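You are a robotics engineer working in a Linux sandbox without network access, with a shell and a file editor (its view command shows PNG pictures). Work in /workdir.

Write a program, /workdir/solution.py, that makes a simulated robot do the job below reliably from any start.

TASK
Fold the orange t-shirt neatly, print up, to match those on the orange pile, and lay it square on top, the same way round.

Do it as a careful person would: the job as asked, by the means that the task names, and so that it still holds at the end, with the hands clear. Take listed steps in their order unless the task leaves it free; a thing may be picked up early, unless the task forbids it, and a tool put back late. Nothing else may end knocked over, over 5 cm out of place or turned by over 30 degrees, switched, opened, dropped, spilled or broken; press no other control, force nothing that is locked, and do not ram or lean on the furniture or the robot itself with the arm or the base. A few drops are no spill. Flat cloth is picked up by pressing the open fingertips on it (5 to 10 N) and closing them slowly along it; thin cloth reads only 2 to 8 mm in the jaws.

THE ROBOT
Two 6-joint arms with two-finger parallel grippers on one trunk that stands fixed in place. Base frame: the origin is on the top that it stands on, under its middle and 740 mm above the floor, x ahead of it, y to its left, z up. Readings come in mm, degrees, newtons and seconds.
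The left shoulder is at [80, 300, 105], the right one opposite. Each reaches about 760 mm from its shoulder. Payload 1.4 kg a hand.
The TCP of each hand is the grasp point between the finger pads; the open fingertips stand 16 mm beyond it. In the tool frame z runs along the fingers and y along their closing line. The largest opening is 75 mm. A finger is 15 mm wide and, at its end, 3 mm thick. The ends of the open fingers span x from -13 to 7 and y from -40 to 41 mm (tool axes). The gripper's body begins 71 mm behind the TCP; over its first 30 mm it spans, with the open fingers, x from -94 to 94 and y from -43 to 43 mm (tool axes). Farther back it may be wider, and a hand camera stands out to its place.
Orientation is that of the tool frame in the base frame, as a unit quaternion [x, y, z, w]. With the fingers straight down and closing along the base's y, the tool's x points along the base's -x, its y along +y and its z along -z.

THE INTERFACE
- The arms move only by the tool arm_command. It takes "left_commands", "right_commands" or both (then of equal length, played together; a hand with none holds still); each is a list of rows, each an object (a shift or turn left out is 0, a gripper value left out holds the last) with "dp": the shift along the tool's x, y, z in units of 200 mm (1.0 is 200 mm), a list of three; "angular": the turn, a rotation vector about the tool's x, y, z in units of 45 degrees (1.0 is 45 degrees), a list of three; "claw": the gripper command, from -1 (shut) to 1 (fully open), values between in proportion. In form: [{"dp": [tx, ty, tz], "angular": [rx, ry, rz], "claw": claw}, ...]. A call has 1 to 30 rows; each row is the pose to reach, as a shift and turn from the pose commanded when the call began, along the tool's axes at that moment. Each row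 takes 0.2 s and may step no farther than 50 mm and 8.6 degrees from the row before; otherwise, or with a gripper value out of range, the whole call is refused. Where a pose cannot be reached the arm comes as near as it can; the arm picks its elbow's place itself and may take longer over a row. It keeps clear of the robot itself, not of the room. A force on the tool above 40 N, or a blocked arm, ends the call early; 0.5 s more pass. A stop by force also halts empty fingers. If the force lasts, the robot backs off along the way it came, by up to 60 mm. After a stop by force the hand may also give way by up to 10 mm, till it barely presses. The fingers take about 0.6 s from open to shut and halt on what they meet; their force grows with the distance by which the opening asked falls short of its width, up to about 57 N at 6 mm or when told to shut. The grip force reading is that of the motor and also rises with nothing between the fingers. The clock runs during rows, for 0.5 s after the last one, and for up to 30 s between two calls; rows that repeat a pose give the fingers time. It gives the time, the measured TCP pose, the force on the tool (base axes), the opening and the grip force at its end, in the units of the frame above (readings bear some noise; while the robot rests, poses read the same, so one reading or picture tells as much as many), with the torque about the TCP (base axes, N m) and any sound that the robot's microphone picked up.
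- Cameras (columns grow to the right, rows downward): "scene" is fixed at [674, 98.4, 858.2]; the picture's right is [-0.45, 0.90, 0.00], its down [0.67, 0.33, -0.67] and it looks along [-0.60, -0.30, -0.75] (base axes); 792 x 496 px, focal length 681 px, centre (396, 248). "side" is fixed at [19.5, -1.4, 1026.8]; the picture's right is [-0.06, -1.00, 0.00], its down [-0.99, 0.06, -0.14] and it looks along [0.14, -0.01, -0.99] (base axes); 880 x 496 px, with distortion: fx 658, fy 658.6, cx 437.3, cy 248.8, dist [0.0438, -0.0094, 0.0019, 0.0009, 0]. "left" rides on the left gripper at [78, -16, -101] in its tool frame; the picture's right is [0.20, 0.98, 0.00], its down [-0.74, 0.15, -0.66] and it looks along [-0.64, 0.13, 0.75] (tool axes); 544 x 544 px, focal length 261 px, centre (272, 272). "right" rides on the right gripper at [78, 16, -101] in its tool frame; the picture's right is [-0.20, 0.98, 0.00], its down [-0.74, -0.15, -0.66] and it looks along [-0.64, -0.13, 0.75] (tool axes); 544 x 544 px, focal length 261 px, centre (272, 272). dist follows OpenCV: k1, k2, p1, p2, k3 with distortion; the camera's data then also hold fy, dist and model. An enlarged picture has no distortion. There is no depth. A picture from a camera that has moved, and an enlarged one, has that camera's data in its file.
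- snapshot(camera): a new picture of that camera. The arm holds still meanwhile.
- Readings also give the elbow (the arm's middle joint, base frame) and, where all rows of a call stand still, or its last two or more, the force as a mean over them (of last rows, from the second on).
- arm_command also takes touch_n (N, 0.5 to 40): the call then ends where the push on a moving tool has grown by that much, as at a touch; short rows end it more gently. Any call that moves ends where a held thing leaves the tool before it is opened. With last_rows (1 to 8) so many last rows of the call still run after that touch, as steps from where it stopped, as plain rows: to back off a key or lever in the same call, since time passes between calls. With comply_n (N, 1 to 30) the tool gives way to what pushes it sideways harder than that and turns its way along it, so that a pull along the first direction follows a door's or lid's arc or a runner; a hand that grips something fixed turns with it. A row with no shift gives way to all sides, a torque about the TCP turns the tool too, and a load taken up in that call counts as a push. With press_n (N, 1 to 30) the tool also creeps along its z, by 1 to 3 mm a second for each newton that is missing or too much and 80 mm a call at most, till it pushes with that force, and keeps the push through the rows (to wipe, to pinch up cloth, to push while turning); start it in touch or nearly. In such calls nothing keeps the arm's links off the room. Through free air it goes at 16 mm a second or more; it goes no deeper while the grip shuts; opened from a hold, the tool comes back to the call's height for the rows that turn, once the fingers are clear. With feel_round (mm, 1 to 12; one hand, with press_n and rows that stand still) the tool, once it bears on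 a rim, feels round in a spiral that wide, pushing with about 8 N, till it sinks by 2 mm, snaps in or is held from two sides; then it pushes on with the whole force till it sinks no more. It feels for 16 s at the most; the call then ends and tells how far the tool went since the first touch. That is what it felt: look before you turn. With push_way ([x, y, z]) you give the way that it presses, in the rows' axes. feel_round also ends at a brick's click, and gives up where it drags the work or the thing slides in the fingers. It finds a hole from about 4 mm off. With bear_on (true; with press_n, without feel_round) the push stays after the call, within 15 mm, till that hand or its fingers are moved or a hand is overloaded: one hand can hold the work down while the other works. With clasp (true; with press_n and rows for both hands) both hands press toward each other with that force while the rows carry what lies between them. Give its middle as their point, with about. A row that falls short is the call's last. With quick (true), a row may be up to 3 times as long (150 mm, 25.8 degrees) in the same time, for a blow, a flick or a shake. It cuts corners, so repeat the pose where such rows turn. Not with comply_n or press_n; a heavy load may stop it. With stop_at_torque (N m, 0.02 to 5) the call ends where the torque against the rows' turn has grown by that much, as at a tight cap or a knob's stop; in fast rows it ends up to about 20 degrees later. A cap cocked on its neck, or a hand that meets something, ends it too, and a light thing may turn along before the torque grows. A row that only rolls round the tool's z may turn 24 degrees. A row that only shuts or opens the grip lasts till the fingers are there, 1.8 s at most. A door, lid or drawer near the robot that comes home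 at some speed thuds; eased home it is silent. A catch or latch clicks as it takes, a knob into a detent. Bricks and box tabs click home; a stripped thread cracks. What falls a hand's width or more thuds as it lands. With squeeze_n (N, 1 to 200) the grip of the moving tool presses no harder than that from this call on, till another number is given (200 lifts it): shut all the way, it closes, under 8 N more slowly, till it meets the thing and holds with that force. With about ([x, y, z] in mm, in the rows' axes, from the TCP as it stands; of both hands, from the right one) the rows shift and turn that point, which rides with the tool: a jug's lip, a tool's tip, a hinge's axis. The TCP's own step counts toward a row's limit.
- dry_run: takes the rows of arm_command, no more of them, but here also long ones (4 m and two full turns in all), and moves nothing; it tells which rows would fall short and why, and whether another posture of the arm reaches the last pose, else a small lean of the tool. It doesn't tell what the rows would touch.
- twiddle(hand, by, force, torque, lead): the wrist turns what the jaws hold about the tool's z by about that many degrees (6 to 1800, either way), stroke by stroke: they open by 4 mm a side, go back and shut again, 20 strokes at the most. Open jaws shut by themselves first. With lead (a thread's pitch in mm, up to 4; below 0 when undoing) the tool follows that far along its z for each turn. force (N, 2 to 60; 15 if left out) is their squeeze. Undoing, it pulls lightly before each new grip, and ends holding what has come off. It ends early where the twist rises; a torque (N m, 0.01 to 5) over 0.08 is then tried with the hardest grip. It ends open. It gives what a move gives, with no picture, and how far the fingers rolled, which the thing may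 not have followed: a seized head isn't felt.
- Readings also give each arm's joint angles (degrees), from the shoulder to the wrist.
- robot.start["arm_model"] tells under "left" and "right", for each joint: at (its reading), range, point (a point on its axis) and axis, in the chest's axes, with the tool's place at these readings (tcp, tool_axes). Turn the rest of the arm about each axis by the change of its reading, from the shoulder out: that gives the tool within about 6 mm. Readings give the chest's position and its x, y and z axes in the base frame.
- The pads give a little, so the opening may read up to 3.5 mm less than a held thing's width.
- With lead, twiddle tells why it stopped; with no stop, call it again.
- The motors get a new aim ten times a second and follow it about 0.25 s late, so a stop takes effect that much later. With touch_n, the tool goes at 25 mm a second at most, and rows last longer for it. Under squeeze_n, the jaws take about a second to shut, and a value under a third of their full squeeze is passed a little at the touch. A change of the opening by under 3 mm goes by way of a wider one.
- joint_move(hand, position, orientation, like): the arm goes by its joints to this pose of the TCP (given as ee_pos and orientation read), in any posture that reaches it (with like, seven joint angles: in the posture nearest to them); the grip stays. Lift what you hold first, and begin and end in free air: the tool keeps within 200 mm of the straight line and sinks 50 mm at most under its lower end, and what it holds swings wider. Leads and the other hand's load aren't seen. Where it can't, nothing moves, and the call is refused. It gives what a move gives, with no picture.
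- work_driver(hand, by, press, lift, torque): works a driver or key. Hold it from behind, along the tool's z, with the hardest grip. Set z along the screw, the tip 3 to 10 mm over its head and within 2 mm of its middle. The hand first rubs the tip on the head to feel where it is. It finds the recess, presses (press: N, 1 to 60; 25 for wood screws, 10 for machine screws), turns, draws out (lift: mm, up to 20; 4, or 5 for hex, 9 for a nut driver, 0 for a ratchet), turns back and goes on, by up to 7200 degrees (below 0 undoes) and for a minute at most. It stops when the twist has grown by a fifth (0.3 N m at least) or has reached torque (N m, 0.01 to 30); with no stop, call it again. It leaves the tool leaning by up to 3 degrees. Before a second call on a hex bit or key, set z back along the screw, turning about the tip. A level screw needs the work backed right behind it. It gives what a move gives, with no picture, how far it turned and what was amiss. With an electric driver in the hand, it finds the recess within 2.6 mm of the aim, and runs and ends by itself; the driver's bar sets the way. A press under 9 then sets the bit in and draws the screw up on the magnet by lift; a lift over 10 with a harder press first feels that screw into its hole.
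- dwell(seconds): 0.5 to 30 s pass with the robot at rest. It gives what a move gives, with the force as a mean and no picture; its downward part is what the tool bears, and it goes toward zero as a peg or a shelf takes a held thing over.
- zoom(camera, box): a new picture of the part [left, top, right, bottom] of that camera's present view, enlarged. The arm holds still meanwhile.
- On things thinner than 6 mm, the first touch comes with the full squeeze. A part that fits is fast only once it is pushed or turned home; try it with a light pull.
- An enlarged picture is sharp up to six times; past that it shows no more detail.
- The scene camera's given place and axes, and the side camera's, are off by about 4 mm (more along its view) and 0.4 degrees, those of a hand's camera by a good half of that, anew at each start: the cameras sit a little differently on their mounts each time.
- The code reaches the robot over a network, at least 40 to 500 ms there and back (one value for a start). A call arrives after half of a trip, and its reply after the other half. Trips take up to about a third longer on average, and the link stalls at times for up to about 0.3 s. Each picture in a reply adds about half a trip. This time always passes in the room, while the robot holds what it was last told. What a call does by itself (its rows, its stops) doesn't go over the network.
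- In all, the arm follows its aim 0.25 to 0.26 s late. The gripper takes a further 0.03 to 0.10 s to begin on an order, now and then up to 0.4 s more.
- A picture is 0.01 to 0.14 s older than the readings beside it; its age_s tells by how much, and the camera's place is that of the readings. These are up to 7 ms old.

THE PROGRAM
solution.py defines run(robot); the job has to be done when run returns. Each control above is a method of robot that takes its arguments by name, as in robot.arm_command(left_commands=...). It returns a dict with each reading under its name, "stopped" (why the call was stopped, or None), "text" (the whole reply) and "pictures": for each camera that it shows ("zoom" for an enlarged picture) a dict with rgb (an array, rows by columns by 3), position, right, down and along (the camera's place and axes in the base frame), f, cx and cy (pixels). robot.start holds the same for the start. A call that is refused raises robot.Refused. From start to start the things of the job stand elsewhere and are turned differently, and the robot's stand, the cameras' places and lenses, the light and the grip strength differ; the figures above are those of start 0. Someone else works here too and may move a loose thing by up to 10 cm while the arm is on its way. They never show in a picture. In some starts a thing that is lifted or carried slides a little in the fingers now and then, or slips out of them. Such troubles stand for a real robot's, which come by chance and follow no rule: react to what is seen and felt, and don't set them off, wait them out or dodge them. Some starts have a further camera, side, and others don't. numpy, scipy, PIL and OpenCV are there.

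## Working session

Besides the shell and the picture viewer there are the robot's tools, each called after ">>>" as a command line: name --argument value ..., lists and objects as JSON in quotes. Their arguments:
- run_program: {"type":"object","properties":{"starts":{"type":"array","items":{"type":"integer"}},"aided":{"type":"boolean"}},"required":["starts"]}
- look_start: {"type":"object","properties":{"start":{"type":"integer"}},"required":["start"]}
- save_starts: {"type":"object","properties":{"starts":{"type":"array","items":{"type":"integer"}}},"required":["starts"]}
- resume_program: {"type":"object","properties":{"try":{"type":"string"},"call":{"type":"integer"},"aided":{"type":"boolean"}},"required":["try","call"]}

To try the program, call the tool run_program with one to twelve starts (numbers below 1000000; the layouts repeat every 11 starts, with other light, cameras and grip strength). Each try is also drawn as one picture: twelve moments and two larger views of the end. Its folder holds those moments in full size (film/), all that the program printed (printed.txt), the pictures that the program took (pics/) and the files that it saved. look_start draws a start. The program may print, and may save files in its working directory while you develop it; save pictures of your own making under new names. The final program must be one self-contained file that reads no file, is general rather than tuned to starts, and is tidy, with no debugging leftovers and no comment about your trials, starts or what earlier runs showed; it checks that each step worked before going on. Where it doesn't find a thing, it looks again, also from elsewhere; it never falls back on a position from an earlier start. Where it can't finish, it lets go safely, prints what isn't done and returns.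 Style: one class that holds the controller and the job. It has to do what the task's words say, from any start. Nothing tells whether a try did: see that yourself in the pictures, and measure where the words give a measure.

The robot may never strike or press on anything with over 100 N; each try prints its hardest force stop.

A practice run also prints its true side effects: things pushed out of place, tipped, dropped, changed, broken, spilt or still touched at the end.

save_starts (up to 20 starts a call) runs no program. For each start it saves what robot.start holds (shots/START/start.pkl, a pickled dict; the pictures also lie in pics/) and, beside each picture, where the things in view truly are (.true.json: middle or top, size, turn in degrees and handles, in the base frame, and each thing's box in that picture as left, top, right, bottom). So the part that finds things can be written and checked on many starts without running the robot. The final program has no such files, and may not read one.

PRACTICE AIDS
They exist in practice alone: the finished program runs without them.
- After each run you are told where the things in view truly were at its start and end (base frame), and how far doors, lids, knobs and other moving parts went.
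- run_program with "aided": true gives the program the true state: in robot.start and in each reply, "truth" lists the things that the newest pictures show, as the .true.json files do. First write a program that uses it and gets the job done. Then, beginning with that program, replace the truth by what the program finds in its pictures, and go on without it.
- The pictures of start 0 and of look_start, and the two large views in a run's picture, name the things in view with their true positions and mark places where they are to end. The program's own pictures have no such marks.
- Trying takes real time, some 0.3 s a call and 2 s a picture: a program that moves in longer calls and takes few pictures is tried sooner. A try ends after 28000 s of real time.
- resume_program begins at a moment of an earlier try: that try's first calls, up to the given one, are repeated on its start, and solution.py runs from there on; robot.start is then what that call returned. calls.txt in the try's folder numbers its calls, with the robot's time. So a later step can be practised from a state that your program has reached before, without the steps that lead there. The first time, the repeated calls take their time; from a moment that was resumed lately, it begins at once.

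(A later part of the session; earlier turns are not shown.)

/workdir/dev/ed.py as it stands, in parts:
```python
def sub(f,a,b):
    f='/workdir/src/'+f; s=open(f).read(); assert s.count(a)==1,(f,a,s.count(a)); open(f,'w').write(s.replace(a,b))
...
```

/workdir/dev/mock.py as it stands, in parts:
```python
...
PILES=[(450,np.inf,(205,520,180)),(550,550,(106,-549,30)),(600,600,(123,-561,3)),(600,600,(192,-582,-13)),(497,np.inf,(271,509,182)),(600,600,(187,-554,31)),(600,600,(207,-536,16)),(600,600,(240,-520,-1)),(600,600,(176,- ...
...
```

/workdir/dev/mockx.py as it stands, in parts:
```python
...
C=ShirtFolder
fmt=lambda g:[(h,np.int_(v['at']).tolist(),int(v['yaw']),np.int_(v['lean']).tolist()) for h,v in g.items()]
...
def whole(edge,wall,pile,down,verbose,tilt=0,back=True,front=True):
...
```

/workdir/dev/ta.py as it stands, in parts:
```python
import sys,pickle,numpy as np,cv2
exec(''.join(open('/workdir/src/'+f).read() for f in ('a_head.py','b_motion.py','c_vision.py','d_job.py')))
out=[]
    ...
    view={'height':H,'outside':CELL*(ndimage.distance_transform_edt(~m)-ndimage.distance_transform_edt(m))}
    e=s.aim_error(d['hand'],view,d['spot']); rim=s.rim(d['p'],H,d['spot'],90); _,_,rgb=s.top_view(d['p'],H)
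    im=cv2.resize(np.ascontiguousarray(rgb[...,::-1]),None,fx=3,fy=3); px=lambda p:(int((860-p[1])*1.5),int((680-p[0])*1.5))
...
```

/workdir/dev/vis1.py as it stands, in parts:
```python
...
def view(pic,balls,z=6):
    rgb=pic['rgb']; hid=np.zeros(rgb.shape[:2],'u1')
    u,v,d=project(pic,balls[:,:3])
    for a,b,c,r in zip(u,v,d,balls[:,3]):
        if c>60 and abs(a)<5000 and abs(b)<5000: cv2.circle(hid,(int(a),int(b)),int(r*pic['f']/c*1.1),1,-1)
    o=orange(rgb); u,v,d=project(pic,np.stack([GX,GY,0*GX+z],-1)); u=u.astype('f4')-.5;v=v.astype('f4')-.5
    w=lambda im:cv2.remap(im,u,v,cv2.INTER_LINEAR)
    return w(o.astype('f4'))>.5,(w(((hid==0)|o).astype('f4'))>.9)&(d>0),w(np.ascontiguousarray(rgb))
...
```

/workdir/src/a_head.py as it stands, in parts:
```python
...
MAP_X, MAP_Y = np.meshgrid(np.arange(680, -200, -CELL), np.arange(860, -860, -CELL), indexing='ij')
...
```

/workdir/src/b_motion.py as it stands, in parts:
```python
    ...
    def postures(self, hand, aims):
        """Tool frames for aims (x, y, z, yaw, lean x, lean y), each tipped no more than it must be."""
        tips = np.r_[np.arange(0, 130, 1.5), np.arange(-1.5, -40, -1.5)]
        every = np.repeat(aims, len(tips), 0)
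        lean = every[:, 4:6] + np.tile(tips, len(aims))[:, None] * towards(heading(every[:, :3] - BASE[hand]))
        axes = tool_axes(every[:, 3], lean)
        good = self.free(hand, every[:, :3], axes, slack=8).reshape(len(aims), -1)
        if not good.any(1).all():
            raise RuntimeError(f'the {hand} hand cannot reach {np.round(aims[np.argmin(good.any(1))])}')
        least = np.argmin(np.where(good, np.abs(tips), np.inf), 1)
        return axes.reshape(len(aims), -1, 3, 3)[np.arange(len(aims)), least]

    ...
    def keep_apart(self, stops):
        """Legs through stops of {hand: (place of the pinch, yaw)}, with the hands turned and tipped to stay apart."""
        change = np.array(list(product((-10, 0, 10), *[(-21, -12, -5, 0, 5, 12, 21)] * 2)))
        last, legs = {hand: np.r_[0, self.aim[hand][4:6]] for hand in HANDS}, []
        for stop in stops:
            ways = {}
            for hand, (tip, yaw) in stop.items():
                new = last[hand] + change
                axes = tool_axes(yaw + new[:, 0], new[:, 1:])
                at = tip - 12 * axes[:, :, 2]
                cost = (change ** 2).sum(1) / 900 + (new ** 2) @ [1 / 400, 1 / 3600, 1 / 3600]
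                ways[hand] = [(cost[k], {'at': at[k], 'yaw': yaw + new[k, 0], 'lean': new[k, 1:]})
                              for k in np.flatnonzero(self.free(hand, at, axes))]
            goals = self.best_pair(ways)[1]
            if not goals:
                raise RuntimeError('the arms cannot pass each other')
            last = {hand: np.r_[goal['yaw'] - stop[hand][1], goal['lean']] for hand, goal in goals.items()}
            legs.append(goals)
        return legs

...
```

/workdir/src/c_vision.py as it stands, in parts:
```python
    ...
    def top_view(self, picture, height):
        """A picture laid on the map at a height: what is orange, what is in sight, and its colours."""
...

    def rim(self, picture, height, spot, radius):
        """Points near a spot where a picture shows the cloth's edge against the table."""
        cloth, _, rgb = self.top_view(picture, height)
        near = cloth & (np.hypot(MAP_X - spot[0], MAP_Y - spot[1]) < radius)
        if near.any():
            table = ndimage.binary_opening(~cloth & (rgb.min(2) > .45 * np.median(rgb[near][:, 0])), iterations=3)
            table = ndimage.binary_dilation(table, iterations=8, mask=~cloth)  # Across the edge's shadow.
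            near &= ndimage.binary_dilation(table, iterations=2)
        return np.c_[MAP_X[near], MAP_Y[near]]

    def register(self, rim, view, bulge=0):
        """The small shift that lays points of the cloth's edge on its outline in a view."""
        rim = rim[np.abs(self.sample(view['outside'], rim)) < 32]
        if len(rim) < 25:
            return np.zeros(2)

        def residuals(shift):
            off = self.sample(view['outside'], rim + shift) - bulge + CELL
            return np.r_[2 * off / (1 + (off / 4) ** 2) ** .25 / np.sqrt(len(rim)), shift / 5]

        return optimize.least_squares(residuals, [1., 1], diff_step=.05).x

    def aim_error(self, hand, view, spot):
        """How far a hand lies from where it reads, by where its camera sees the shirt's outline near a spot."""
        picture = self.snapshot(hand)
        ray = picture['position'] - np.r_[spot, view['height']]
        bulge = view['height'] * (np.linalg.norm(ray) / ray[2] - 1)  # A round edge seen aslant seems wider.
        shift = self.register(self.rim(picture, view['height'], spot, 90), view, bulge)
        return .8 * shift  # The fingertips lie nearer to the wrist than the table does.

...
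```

```bash
cd /workdir; cat > /tmp/e2.py <<'EOF'
exec(open('/workdir/dev/ed.py').read())
sub('b_motion.py','axes, slack=8)','axes, slack=18)')
sub('c_vision.py','''    def rim(self, picture, height, spot, radius):
        """Points near a spot where a picture shows the cloth's edge against the table."""
        cloth, _, rgb = self.top_view(picture, height)
        near = cloth & (np.hypot(MAP_X - spot[0], MAP_Y - spot[1]) < radius)
''','''    def rim(self, picture, view, spot):
        """Points near a spot where a picture shows the edge of the shirt in a view against the table."""
        cloth, _, rgb = self.top_view(picture, view['height'])
        near = cloth & (np.hypot(MAP_X - spot[0], MAP_Y - spot[1]) < 90)
''')
sub('c_vision.py','''            table = ndimage.binary_dilation(table, iterations=8''','''            table = ndimage.binary_propagation(table & (view['outside'] > 15), mask=table)  # Not the print.
            table = ndimage.binary_dilation(table, iterations=8''')
sub('c_vision.py',"self.rim(picture, view['height'], spot, 90)","self.rim(picture, view, spot)")
sub('c_vision.py',"def register(self, rim, view, bulge=0):","def register(self, rim, view, bulge):")
EOF
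python3 /tmp/e2.py; sed -i "s/s.rim(d\['p'\],H,d\['spot'\],90)/s.rim(d['p'],view,d['spot'])/; s/^n=4;/out=[cv2.resize(o,None,fx=.62,fy=.62,interpolation=3) for o in out]; n=6;/" dev/ta.py; python3 dev/ta.py $(ls runs/038_start*/a*.pkl | sed -n '4p;10p;12p;18p;25,56p')
(ONLY="0 1 2 3 4 5" DOWN="180 0" timeout 550 python3 dev/mockx.py > /tmp/mk1.txt 2>&1 &  ONLY="6 7 8 9 10" DOWN="180 0" timeout 550 python3 dev/mockx.py > /tmp/mk2.txt 2>&1; wait); grep -v "pinch\|push\|^ *~\|File\|^$" /tmp/mk1.txt /tmp/mk2.txt -h | cut -c1-170 | head -170
```

```text
== 0 (450, inf, (205, 520, 180)) 180
  half [291.2  51.4  25.2] 239.06183324431413 38.307311628214535
ERR  T['lie']=np.r_[F.on_packet(target,(122,0)),target[2]+180]; T['shape']=clip(*sorted((105*hold['side'],-170*hold['side'])),244)*[-1,1]*[-1,1]
    o=ka(s,stops); B={h:solve_arm(h,np.array([g[h]['at'] for g in o]),tool_axes(np.array([g[h]['yaw'] for g in o]),np.array([g[h]['lean'] for g in o])))[1] for h in HANDS
RuntimeError: the arms cannot pass each other
== 0 (450, inf, (205, 520, 180)) 0
  half [291.7 -68.8 155.1] 240.35071689266184 38.372800473037
   ka 23 gap 61 lean [58, 52] [('left', [470, -47, 51], -81, [3, -38]), ('right', [468, -247, 53], -86, [11, 2])]
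  aside [ 346. -142.   90.] [ 176. -262.] [452. -18.]
  travel 19 gap 53@18 low 63 bad [0, 1] ([249, -55, 69], 29) ([249, -245, 69], 4) 
   ka 27 gap 59 lean [72, 77] [('left', [241, 14, 93], 3, [16, -21]), ('right', [438, 2, 91], 0, [-9, 41])]
  stack True [330. 135. 180.]
  back True [205. 520. 180.] 355
== 1 (550, 550, (106, -549, 30)) 180
  half [291.2  51.4  25.2] 239.06183324431413 38.307311628214535
   ka 23 gap 56 lean [53, 57] [('left', [474, 225, 53], 86, [18, -12]), ('right', [474, 26, 51], 82, [17, 28])]
  aside [353. 138.  90.] [184.  18.] [458. 262.]
   ka 24 gap 60 lean [66, 70] [('left', [360, -44, 93], -150, [-10, -25]), ('right', [188, -147, 94], 30, [15, 10])]
  stack True [ 348. -200.   30.]
  back True [ 106. -549.   30.] 373
== 1 (550, 550, (106, -549, 30)) 0
  half [328.8 -68.6 154.8] 239.06183324432055 38.30731162821132
   ka 23 gap 58 lean [62, 57] [('left', [474, 227, 53], -85, [17, -14]), ('right', [474, 29, 52], -64, [20, 25])]
  aside [353. 138.  90.] [184.  18.] [458. 262.]
   ka 24 gap 60 lean [66, 70] [('left', [360, -44, 93], -150, [-10, -25]), ('right', [188, -147, 94], 30, [15, 10])]
  stack True [ 348. -200.   30.]
  back True [ 106. -549.   30.] 380
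== 2 (600, 600, (123, -561, 3)) 180
  half [291.2  51.4  25.2] 239.06183324431413 38.307311628214535
   ka 23 gap 60 lean [55, 56] [('left', [477, 225, 53], 86, [4, -12]), ('right', [476, 26, 52], 82, [8, 28])]
  aside [353. 138.  90.] [184.  18.] [458. 262.]
   ka 26 gap 60 lean [65, 70] [('left', [411, -11, 93], -145, [-9, -22]), ('right', [210, -28, 92], 3, [33, 14])]
  stack True [ 331.8 -145.     3. ]
  back True [ 123. -561.    3.] 369
== 2 (600, 600, (123, -561, 3)) 0
  half [328.8 -68.6 154.8] 239.06183324432055 38.30731162821132
   ka 23 gap 58 lean [57, 61] [('left', [472, 228, 51], -86, [29, -16]), ('right', [476, 29, 52], -64, [7, 22])]
  aside [353. 138.  90.] [184.  18.] [458. 262.]
   ka 26 gap 60 lean [65, 70] [('left', [411, -11, 93], -145, [-9, -22]), ('right', [210, -28, 92], 3, [33, 14])]
  stack True [ 331.8 -145.     3. ]
  back True [ 123. -561.    3.] 375
== 3 (600, 600, (192, -582, -13)) 180
  half [291.2  51.4  25.2] 239.06183324431413 38.307311628214535
   ka 23 gap 60 lean [55, 56] [('left', [477, 225, 53], 86, [4, -12]), ('right', [476, 26, 52], 82, [8, 28])]
  aside [353. 138.  90.] [184.  18.] [458. 262.]
   ka 28 gap 56 lean [82, 72] [('left', [433, -59, 92], -20, [-3, -38]), ('right', [239, -26, 93], -12, [29, 15])]
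  stack True [ 322.2 -170.   -13. ]
  back True [ 201.4 -585.4  -13. ] 336
== 3 (600, 600, (192, -582, -13)) 0
  half [328.8 -68.6 154.8] 239.06183324432055 38.30731162821132
   ka 23 gap 58 lean [57, 61] [('left', [472, 228, 51], -86, [29, -16]), ('right', [476, 29, 52], -64, [7, 22])]
  aside [353. 138.  90.] [184.  18.] [458. 262.]
   ka 28 gap 56 lean [82, 72] [('left', [433, -59, 92], -20, [-3, -38]), ('right', [239, -26, 93], -12, [29, 15])]
  stack True [ 322.2 -170.   -13. ]
  back True [ 201.4 -585.4  -13. ] 341
== 4 (497, inf, (271, 509, 182)) 180
  half [291.2  51.4  25.2] 239.06183324431413 38.307311628214535
   ka 23 gap 60 lean [55, 56] [('left', [478, -51, 52], 62, [0, -27]), ('right', [474, -247, 53], 82, [16, 0])]
  aside [ 353. -142.   90.] [ 184. -262.] [458. -18.]
   ka 27 gap 55 lean [75, 77] [('left', [245, 12, 93], 5, [19, -23]), ('right', [443, 6, 91], 2, [-9, 41])]
  stack True [330.2 135.2 182. ]
  back True [271. 509. 182.] 296
== 4 (497, inf, (271, 509, 182)) 0
  half [328.8 -68.6 154.8] 239.06183324432055 38.30731162821132
   ka 23 gap 58 lean [57, 61] [('left', [477, -48, 51], -86, [4, -36]), ('right', [475, -246, 53], -89, [12, 2])]
  aside [ 353. -142.   90.] [ 184. -262.] [458. -18.]
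   ka 27 gap 55 lean [75, 77] [('left', [245, 12, 93], 5, [19, -23]), ('right', [443, 6, 91], 2, [-9, 41])]
  stack True [330.2 135.2 182. ]
  back True [271. 509. 182.] 301
== 5 (600, 600, (187, -554, 31)) 180
  half [291.2  51.4  25.2] 239.06183324431413 38.307311628214535
   ka 23 gap 60 lean [55, 56] [('left', [477, 225, 53], 86, [4, -12]), ('right', [476, 26, 52], 82, [8, 28])]
  aside [353. 138.  90.] [184.  18.] [458. 262.]
   ka 23 gap 65 lean [68, 70] [('left', [358, -44, 93], -149, [-10, -24]), ('right', [187, -149, 94], 31, [20, 7])]
  stack True [ 348.6 -200.    31. ]
  back True [ 187. -554.   31.] 345
== 5 (600, 600, (187, -554, 31)) 0
  half [328.8 -68.6 154.8] 239.06183324432055 38.30731162821132
   ka 23 gap 58 lean [57, 61] [('left', [472, 228, 51], -86, [29, -16]), ('right', [476, 29, 52], -64, [7, 22])]
  aside [353. 138.  90.] [184.  18.] [458. 262.]
   ka 23 gap 65 lean [68, 70] [('left', [358, -44, 93], -149, [-10, -24]), ('right', [187, -149, 94], 31, [20, 7])]
  stack True [ 348.6 -200.    31. ]
  back True [ 187. -554.   31.] 351
== 6 (600, 600, (207, -536, 16)) 180
  half [291.2  51.4  25.2] 239.06183324431413 38.307311628214535
   ka 23 gap 60 lean [55, 56] [('left', [477, 225, 53], 86, [4, -12]), ('right', [476, 26, 52], 82, [8, 28])]
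  aside [353. 138.  90.] [184.  18.] [458. 262.]
   ka 25 gap 62 lean [67, 70] [('left', [387, -26, 94], -148, [-2, -22]), ('right', [195, -88, 92], 16, [30, 20])]
  stack True [ 339.6 -175.    16. ]
  back True [ 207. -536.   16.] 354
== 6 (600, 600, (207, -536, 16)) 0
  half [328.8 -68.6 154.8] 239.06183324432055 38.30731162821132
   ka 23 gap 58 lean [57, 61] [('left', [472, 228, 51], -86, [29, -16]), ('right', [476, 29, 52], -64, [7, 22])]
  aside [353. 138.  90.] [184.  18.] [458. 262.]
   ka 25 gap 62 lean [67, 70] [('left', [387, -26, 94], -148, [-2, -22]), ('right', [195, -88, 92], 16, [30, 20])]
  stack True [ 339.6 -175.    16. ]
  back True [ 207. -536.   16.] 359
== 7 (600, 600, (240, -520, -1)) 180
  half [291.2  51.4  25.2] 239.06183324431413 38.307311628214535
   ka 23 gap 60 lean [55, 56] [('left', [477, 225, 53], 86, [4, -12]), ('right', [476, 26, 52], 82, [8, 28])]
  aside [353. 138.  90.] [184.  18.] [458. 262.]
   ka 27 gap 64 lean [76, 72] [('left', [408, -9, 93], -8, [-6, -26]), ('right', [208, -16, 92], 0, [26, 22])]
  stack True [ 320.  -138.7   -1. ]
  back True [ 244.3 -521.1   -1. ] 301
== 7 (600, 600, (240, -520, -1)) 0
  half [328.8 -68.6 154.8] 239.06183324432055 38.30731162821132
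   ka 23 gap 58 lean [57, 61] [('left', [472, 228, 51], -86, [29, -16]), ('right', [476, 29, 52], -64, [7, 22])]
  aside [353. 138.  90.] [184.  18.] [458. 262.]
   ka 27 gap 64 lean [76, 72] [('left', [408, -9, 93], -8, [-6, -26]), ('right', [208, -16, 92], 0, [26, 22])]
  stack True [ 320.  -138.7   -1. ]
  back True [ 244.3 -521.1   -1. ] 307
== 8 (600, 600, (176, -505, 17)) 180
  half [291.2  51.4  25.2] 239.06183324431413 38.307311628214535
   ka 23 gap 60 lean [55, 56] [('left', [477, 225, 53], 86, [4, -12]), ('right', [476, 26, 52], 82, [8, 28])]
  aside [353. 138.  90.] [184.  18.] [458. 262.]
   ka 25 gap 65 lean [65, 70] [('left', [385, -30, 93], -148, [-2, -24]), ('right', [194, -95, 92], 17, [30, 17])]
  stack True [ 340.2 -180.    17. ]
  back True [ 176. -505.   17.] 351
== 8 (600, 600, (176, -505, 17)) 0
  half [328.8 -68.6 154.8] 239.06183324432055 38.30731162821132
   ka 23 gap 58 lean [57, 61] [('left', [472, 228, 51], -86, [29, -16]), ('right', [476, 29, 52], -64, [7, 22])]
  aside [353. 138.  90.] [184.  18.] [458. 262.]
   ka 25 gap 65 lean [65, 70] [('left', [385, -30, 93], -148, [-2, -24]), ('right', [194, -95, 92], 17, [30, 17])]
  stack True [ 340.2 -180.    17. ]
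  back True [ 176. -505.   17.] 357
== 9 (600, 600, (111, -567, -20)) 180
  half [291.2  51.4  25.2] 239.06183324431413 38.307311628214535
   ka 23 gap 60 lean [55, 56] [('left', [477, 225, 53], 86, [4, -12]), ('right', [476, 26, 52], 82, [8, 28])]
  aside [353. 138.  90.] [184.  18.] [458. 262.]
   ka 29 gap 57 lean [87, 72] [('left', [440, -88, 91], -27, [-1, -43]), ('right', [252, -32, 92], -19, [32, 12])]
  stack True [ 318. -185.  -20.]
  back True [ 111. -567.  -20.] 361
== 9 (600, 600, (111, -567, -20)) 0
  half [328.8 -68.6 154.8] 239.06183324432055 38.30731162821132
   ka 23 gap 58 lean [57, 61] [('left', [472, 228, 51], -86, [29, -16]), ('right', [476, 29, 52], -64, [7, 22])]
  aside [353. 138.  90.] [184.  18.] [458. 262.]
   ka 29 gap 57 lean [87, 72] [('left', [440, -88, 91], -27, [-1, -43]), ('right', [252, -32, 92], -19, [32, 12])]
  stack True [ 318. -185.  -20.]
  back True [ 111. -567.  -20.] 367
== 10 (600, 600, (180, -536, 30)) 180
  half [291.2  51.4  25.2] 239.06183324431413 38.307311628214535
   ka 23 gap 60 lean [55, 56] [('left', [477, 225, 53], 86, [4, -12]), ('right', [476, 26, 52], 82, [8, 28])]
  aside [353. 138.  90.] [184.  18.] [458. 262.]
   ka 24 gap 60 lean [66, 70] [('left', [360, -44, 93], -150, [-10, -25]), ('right', [188, -147, 94], 30, [15, 10])]
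  stack True [ 348. -200.   30.]
  back True [ 180. -536.   30.] 348
== 10 (600, 600, (180, -536, 30)) 0
  half [328.8 -68.6 154.8] 239.06183324432055 38.30731162821132
   ka 23 gap 58 lean [57, 61] [('left', [472, 228, 51], -86, [29, -16]), ('right', [476, 29, 52], -64, [7, 22])]
  aside [353. 138.  90.] [184.  18.] [458. 262.]
   ka 24 gap 60 lean [66, 70] [('left', [360, -44, 93], -150, [-10, -25]), ('right', [188, -147, 94], 30, [15, 10])]
  stack True [ 348. -200.   30.]
  back True [ 180. -536.   30.] 354
```

View /workdir/v/m.jpg

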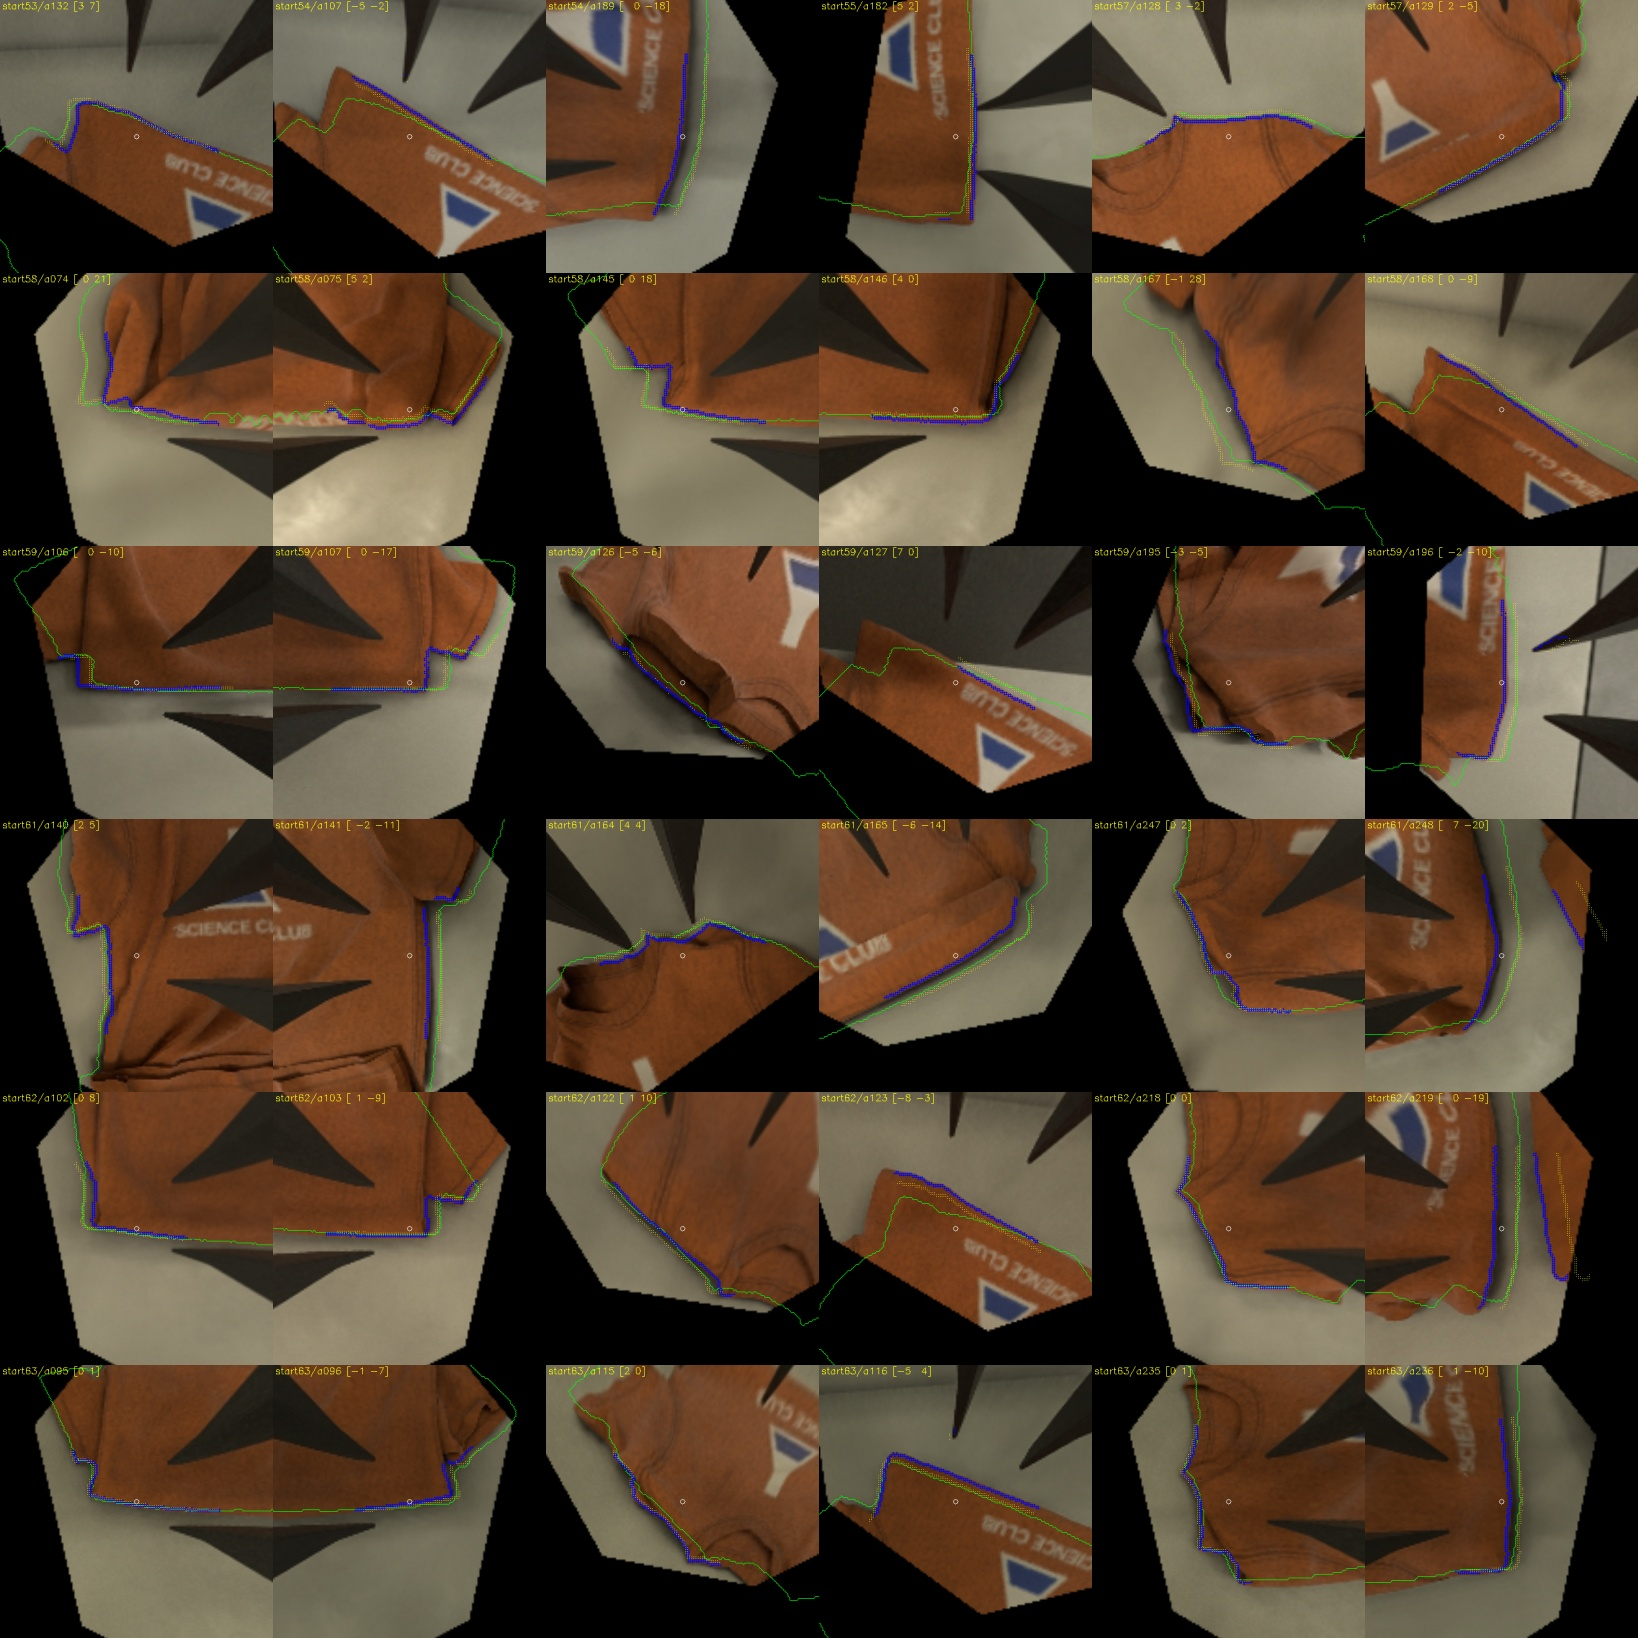

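```bash
cd /workdir; cat > /tmp/dbg.py <<'EOF'
import os
os.environ['ONLY']=''
exec(open('/workdir/dev/mockx.py').read())
bp=C.best_pair
def best_pair(s,ways,*a):
    o=bp(s,ways,*a)
    if sys._getframe(1).f_code.co_name=='keep_apart': print('     ',{h:len(w) for h,w in ways.items()},round(o[0],1),o[1] and fmt(o[1]), '' if o[1] else sys._getframe(1).f_locals['stop'])
    return o
C.best_pair=best_pair
for i in (0,4):
  try: whole(*PILES[i],180,False,0,False)
  except RuntimeError as e: print(e)
EOF
python3 /tmp/dbg.py | cut -c1-200
```

```text
   pinch [('left', [428, 150, 70], 44, [0, 0]), ('right', [428, -150, 70], -44, [0, 0])] gap 124
   pinch [('left', [238, 150, 70], -89, [0, -15]), ('right', [238, -108, 70], 89, [0, 10])] gap 71
  half [291.2  51.4  25.2] 239.06183324431413 38.307311628214535
   pinch [('left', [408, 0, 70], 21, [9, 3]), ('right', [259, -69, 70], 17, [38, 11])] gap 28
      {'left': 88, 'right': 137} 1.3 [('left', [403, 18, 81], 21, [-2, -8]), ('right', [252, -53, 78], 17, [43, 16])] 
      {'left': 57, 'right': 137} 1.0 [('left', [391, 45, 141], 21, [-2, -20]), ('right', [241, -28, 138], 17, [43, 16])] 
      {'left': 56, 'right': 140} 1.1 [('left', [379, 70, 200], 21, [2, -25]), ('right', [229, -5, 197], 17, [43, 21])] 
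      {'left': 44, 'right': 125} 1.3 [('left', [370, 89, 259], 21, [7, -37]), ('right', [222, 10, 258], 17, [38, 21])] 
      {'left': 48, 'right': 87} 1.2 [('left', [369, 89, 318], 21, [12, -42]), ('right', [223, 10, 319], 17, [33, 21])] 
      {'left': 39, 'right': 40} 1.7 [('left', [367, 89, 372], 21, [24, -42]), ('right', [223, 8, 372], 17, [33, 33])] 
      {'left': 59, 'right': 60} 1.7 [('left', [366, 90, 391], 21, [29, -47]), ('right', [224, 7, 392], 17, [33, 38])] 
      {'left': 97, 'right': 81} 1.5 [('left', [356, 74, 392], 30, [29, -42]), ('right', [222, -31, 392], 26, [33, 38])] 
      {'left': 91, 'right': 71} 1.4 [('left', [345, 58, 393], 39, [29, -37]), ('right', [224, -71, 392], 35, [33, 38])] 
      {'left': 86, 'right': 66} 1.4 [('left', [332, 40, 393], 48, [29, -37]), ('right', [228, -110, 392], 44, [33, 38])] 
      {'left': 92, 'right': 40} 1.4 [('left', [317, 20, 393], 55, [29, -32]), ('right', [234, -149, 391], 54, [38, 38])] 
      {'left': 74, 'right': 45} 1.4 [('left', [302, -1, 393], 51, [29, -32]), ('right', [243, -186, 391], 63, [38, 38])] 
      {'left': 72, 'right': 39} 1.5 [('left', [287, -23, 393], 48, [24, -37]), ('right', [254, -220, 391], 72, [43, 33])] 
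      {'left': 71, 'right': 39} 1.6 [('left', [270, -49, 393], 44, [29, -37]), ('right', [267, -252, 391], 82, [48, 28])] 
      {'left': 110, 'right': 43} 1.2 [('left', [256, -50, 359], 42, [24, -32]), ('right', [253, -252, 357], 82, [43, 23])] 
      {'left': 110, 'right': 9} 1.4 [('left', [217, -51, 314], 37, [19, -27]), ('right', [213, -254, 311], 82, [43, 35])] 
      {'left': 112, 'right': 11} 1.0 [('left', [208, -52, 272], 35, [14, -22]), ('right', [204, -254, 269], 82, [38, 35])] 
      {'left': 121, 'right': 83} 0.8 [('left', [274, -53, 211], 44, [9, -17]), ('right', [269, -253, 208], 82, [33, 30])] 
      {'left': 120, 'right': 0} inf None {'left': (array([341. , -56.8, 135. ]), 51.22042151710499), 'right': (array([ 340.9, -247.8,  134.9]), 82.0)}
the arms cannot pass each other
   pinch [('left', [474, 149, 70], 44, [3, 3]), ('right', [474, -149, 70], -45, [3, -3])] gap 110
   pinch [('left', [285, 150, 70], -90, [0, -15]), ('right', [285, -108, 70], 90, [0, 10])] gap 83
  half [291.2  51.4  25.2] 239.06183324431413 38.307311628214535
   pinch [('left', [408, 0, 70], 21, [9, 3]), ('right', [259, -69, 70], 17, [38, 11])] gap 28
      {'left': 88, 'right': 137} 1.3 [('left', [403, 18, 81], 21, [-2, -8]), ('right', [252, -53, 78], 17, [43, 16])] 
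      {'left': 57, 'right': 137} 1.0 [('left', [391, 45, 141], 21, [-2, -20]), ('right', [241, -28, 138], 17, [43, 16])] 
      {'left': 56, 'right': 140} 1.1 [('left', [379, 70, 200], 21, [2, -25]), ('right', [229, -5, 197], 17, [43, 21])] 
      {'left': 44, 'right': 125} 1.3 [('left', [370, 89, 259], 21, [7, -37]), ('right', [222, 10, 258], 17, [38, 21])] 
      {'left': 48, 'right': 87} 1.2 [('left', [369, 89, 318], 21, [12, -42]), ('right', [223, 10, 319], 17, [33, 21])] 
      {'left': 39, 'right': 40} 1.7 [('left', [367, 89, 372], 21, [24, -42]), ('right', [223, 8, 372], 17, [33, 33])] 
      {'left': 59, 'right': 60} 1.7 [('left', [366, 90, 391], 21, [29, -47]), ('right', [224, 7, 392], 17, [33, 38])] 
      {'left': 97, 'right': 81} 1.5 [('left', [357, 74, 392], 30, [29, -42]), ('right', [223, -31, 392], 26, [33, 38])] 
      {'left': 91, 'right': 71} 1.4 [('left', [347, 58, 393], 39, [29, -37]), ('right', [226, -71, 392], 35, [33, 38])] 
      {'left': 86, 'right': 67} 1.4 [('left', [335, 40, 393], 48, [29, -37]), ('right', [231, -110, 392], 44, [33, 38])] 
      {'left': 92, 'right': 46} 1.4 [('left', [321, 20, 393], 56, [29, -32]), ('right', [238, -149, 391], 54, [38, 38])] 
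      {'left': 74, 'right': 47} 1.4 [('left', [308, 0, 393], 52, [24, -37]), ('right', [248, -186, 391], 63, [38, 38])] 
      {'left': 75, 'right': 40} 1.4 [('left', [293, -23, 393], 48, [24, -37]), ('right', [260, -220, 391], 72, [43, 33])] 
      {'left': 70, 'right': 40} 1.6 [('left', [277, -49, 393], 45, [29, -37]), ('right', [274, -252, 391], 82, [48, 28])] 
      {'left': 111, 'right': 50} 1.3 [('left', [263, -50, 359], 43, [24, -32]), ('right', [260, -252, 357], 82, [43, 23])] 
      {'left': 111, 'right': 10} 1.4 [('left', [224, -51, 314], 38, [19, -27]), ('right', [220, -254, 311], 82, [43, 35])] 
      {'left': 112, 'right': 16} 1.0 [('left', [215, -52, 272], 36, [14, -22]), ('right', [212, -253, 270], 82, [31, 30])] 
      {'left': 121, 'right': 77} 0.6 [('left', [281, -52, 210], 45, [9, -22]), ('right', [277, -252, 209], 82, [26, 25])] 
      {'left': 129, 'right': 6} 1.4 [('left', [347, -51, 145], 51, [4, -27]), ('right', [343, -248, 146], 72, [21, 4])] 
      {'left': 133, 'right': 84} 0.6 [('left', [403, -51, 82], 56, [0, -27]), ('right', [398, -247, 83], 82, [21, 0])] 
      {'left': 95, 'right': 91} 0.5 [('left', [433, -51, 34], 59, [0, -27]), ('right', [428, -247, 35], 82, [21, 0])] 
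      {'left': 83, 'right': 91} 0.5 [('left', [453, -51, 34], 60, [0, -27]), ('right', [448, -247, 35], 82, [21, 0])] 
      {'left': 82, 'right': 91} 0.5 [('left', [478, -51, 52], 62, [0, -27]), ('right', [474, -247, 53], 82, [16, 0])] 
   ka 23 gap 60 lean [55, 56] [('left', [478, -51, 52], 62, [0, -27]), ('right', [474, -247, 53], 82, [16, 0])]
  aside [ 353. -142.   90.] [ 184. -262.] [458. -18.]
```

```bash
cd /workdir; cat > /tmp/e3.py <<'EOF'
exec(open('/workdir/dev/ed.py').read())
sub('b_motion.py','*[(-21, -12, -5, 0, 5, 12, 21)] * 2','*[(-35, -21, -12, -5, 0, 5, 12, 21, 35)] * 2')
EOF
python3 /tmp/e3.py; for T in 0 10 -10; do echo TILT $T; (TILT=$T ONLY="0 1 3" DOWN="180 0" timeout 550 python3 dev/mockx.py > /tmp/mk1.txt 2>&1 &  TILT=$T ONLY="4 5 9" DOWN="180 0" timeout 550 python3 dev/mockx.py > /tmp/mk2.txt 2>&1; wait); grep -v "pinch\|push\|^ *~\|File\|^$\|half \|aside \|stack True\|back True" /tmp/mk1.txt /tmp/mk2.txt -h | cut -c1-140 | awk '/^==/{printf "\n%s %s|",$2,$NF; next} /^   ka/{printf " ka gap %s lean %s%s",$4,$6,$7; next} {print}' ; done
```

```text
TILT 0

0 180| ka gap 60 lean [55,56]  travel 19 gap 53@18 low 63 bad [0, 1] ([249, -55, 69], 29) ([249, -245, 69], 5) 
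 ka gap 59 lean [72,77]
0 0| ka gap 61 lean [58,52]  travel 19 gap 53@18 low 63 bad [0, 1] ([249, -55, 69], 29) ([249, -245, 69], 4) 
 ka gap 59 lean [72,77]
1 180| ka gap 56 lean [53,57] ka gap 60 lean [66,70]
1 0| ka gap 58 lean [62,57] ka gap 60 lean [66,70]
3 180| ka gap 60 lean [55,56] ka gap 56 lean [82,72]
3 0| ka gap 58 lean [57,61] ka gap 56 lean [82,72]
4 180| ka gap 60 lean [55,56] ka gap 55 lean [75,77]
4 0| ka gap 58 lean [57,61] ka gap 55 lean [75,77]
5 180| ka gap 60 lean [55,56] ka gap 65 lean [68,70]
5 0| ka gap 58 lean [57,61] ka gap 65 lean [68,70]
9 180| ka gap 60 lean [55,56] ka gap 57 lean [87,72]
9 0| ka gap 58 lean [57,61] ka gap 57 lean [87,72]TILT 10

0 180| ka gap 56 lean [57,63]  travel 19 gap 53@18 low 63 bad [0, 1] ([249, -55, 69], 29) ([249, -245, 70], 4) 
 ka gap 59 lean [72,77]
0 0| ka gap 65 lean [58,56]  travel 19 gap 53@19 low 63 bad [0, 1] ([249, -55, 69], 29) ([249, -245, 70], 5) 
 ka gap 59 lean [72,77]
1 180| ka gap 61 lean [54,55] ka gap 60 lean [66,70]
1 0|ERR '],half['flask'])
    ld(span,path,turn)
RuntimeError: the right hand cannot reach [ 514. -156.   45.   10.    0.    0.    0.]

3 180| ka gap 66 lean [51,55] ka gap 56 lean [82,72]
3 0| ka gap 60 lean [57,63] ka gap 56 lean [82,72]
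4 180| ka gap 66 lean [57,57]ERR ev/mockx.py", line 39, in fold_sides
    o=fs(hold,target,path,height,*c); T['lie']=np.r_[F.on_packet(target,(122,0)),target[2]+180]; T['shape']=clip(*sorted((105*hold['side'],-
RuntimeError: the right hand cannot reach [ 305. -251.  183.   90.   26.   17.    0.]

4 0| ka gap 60 lean [57,63] ka gap 55 lean [75,77]
5 180| ka gap 66 lean [51,55] ka gap 65 lean [68,70]
5 0| ka gap 60 lean [57,63] ka gap 65 lean [68,70]
9 180| ka gap 66 lean [51,55] ka gap 57 lean [87,72]
9 0| ka gap 60 lean [57,63] ka gap 57 lean [87,72]TILT -10

0 180| ka gap 65 lean [55,55]  travel 19 gap 53@19 low 63 bad [0, 1] ([249, -55, 69], 29) ([249, -245, 69], 5) 
 ka gap 59 lean [72,77]
0 0|ERR ['length'],half['flask'])
    ld(span,path,turn)
RuntimeError: the left hand cannot reach [119. 247. 117.  -8.   0.   0.   0.]

1 180| ka gap 55 lean [58,55] ka gap 60 lean [66,70]
1 0|ERR ['length'],half['flask'])
    ld(span,path,turn)
RuntimeError: the left hand cannot reach [145. 254. 123.  -9.   0.   0.   0.]

3 180| ka gap 65 lean [55,55] ka gap 56 lean [82,72]
3 0| ka gap 60 lean [57,57] ka gap 56 lean [82,72]
4 180| ka gap 61 lean [55,55] ka gap 55 lean [75,77]
4 0|ERR ['length'],half['flask'])
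    ld(span,path,turn)
RuntimeError: the left hand cannot reach [169. 262. 130. -10.   0.   0.   0.]

5 180| ka gap 65 lean [55,55] ka gap 65 lean [68,70]
5 0| ka gap 60 lean [57,57] ka gap 65 lean [68,70]
9 180| ka gap 65 lean [55,55] ka gap 57 lean [87,72]
9 0| ka gap 60 lean [57,57] ka gap 57 lean [87,72]
```

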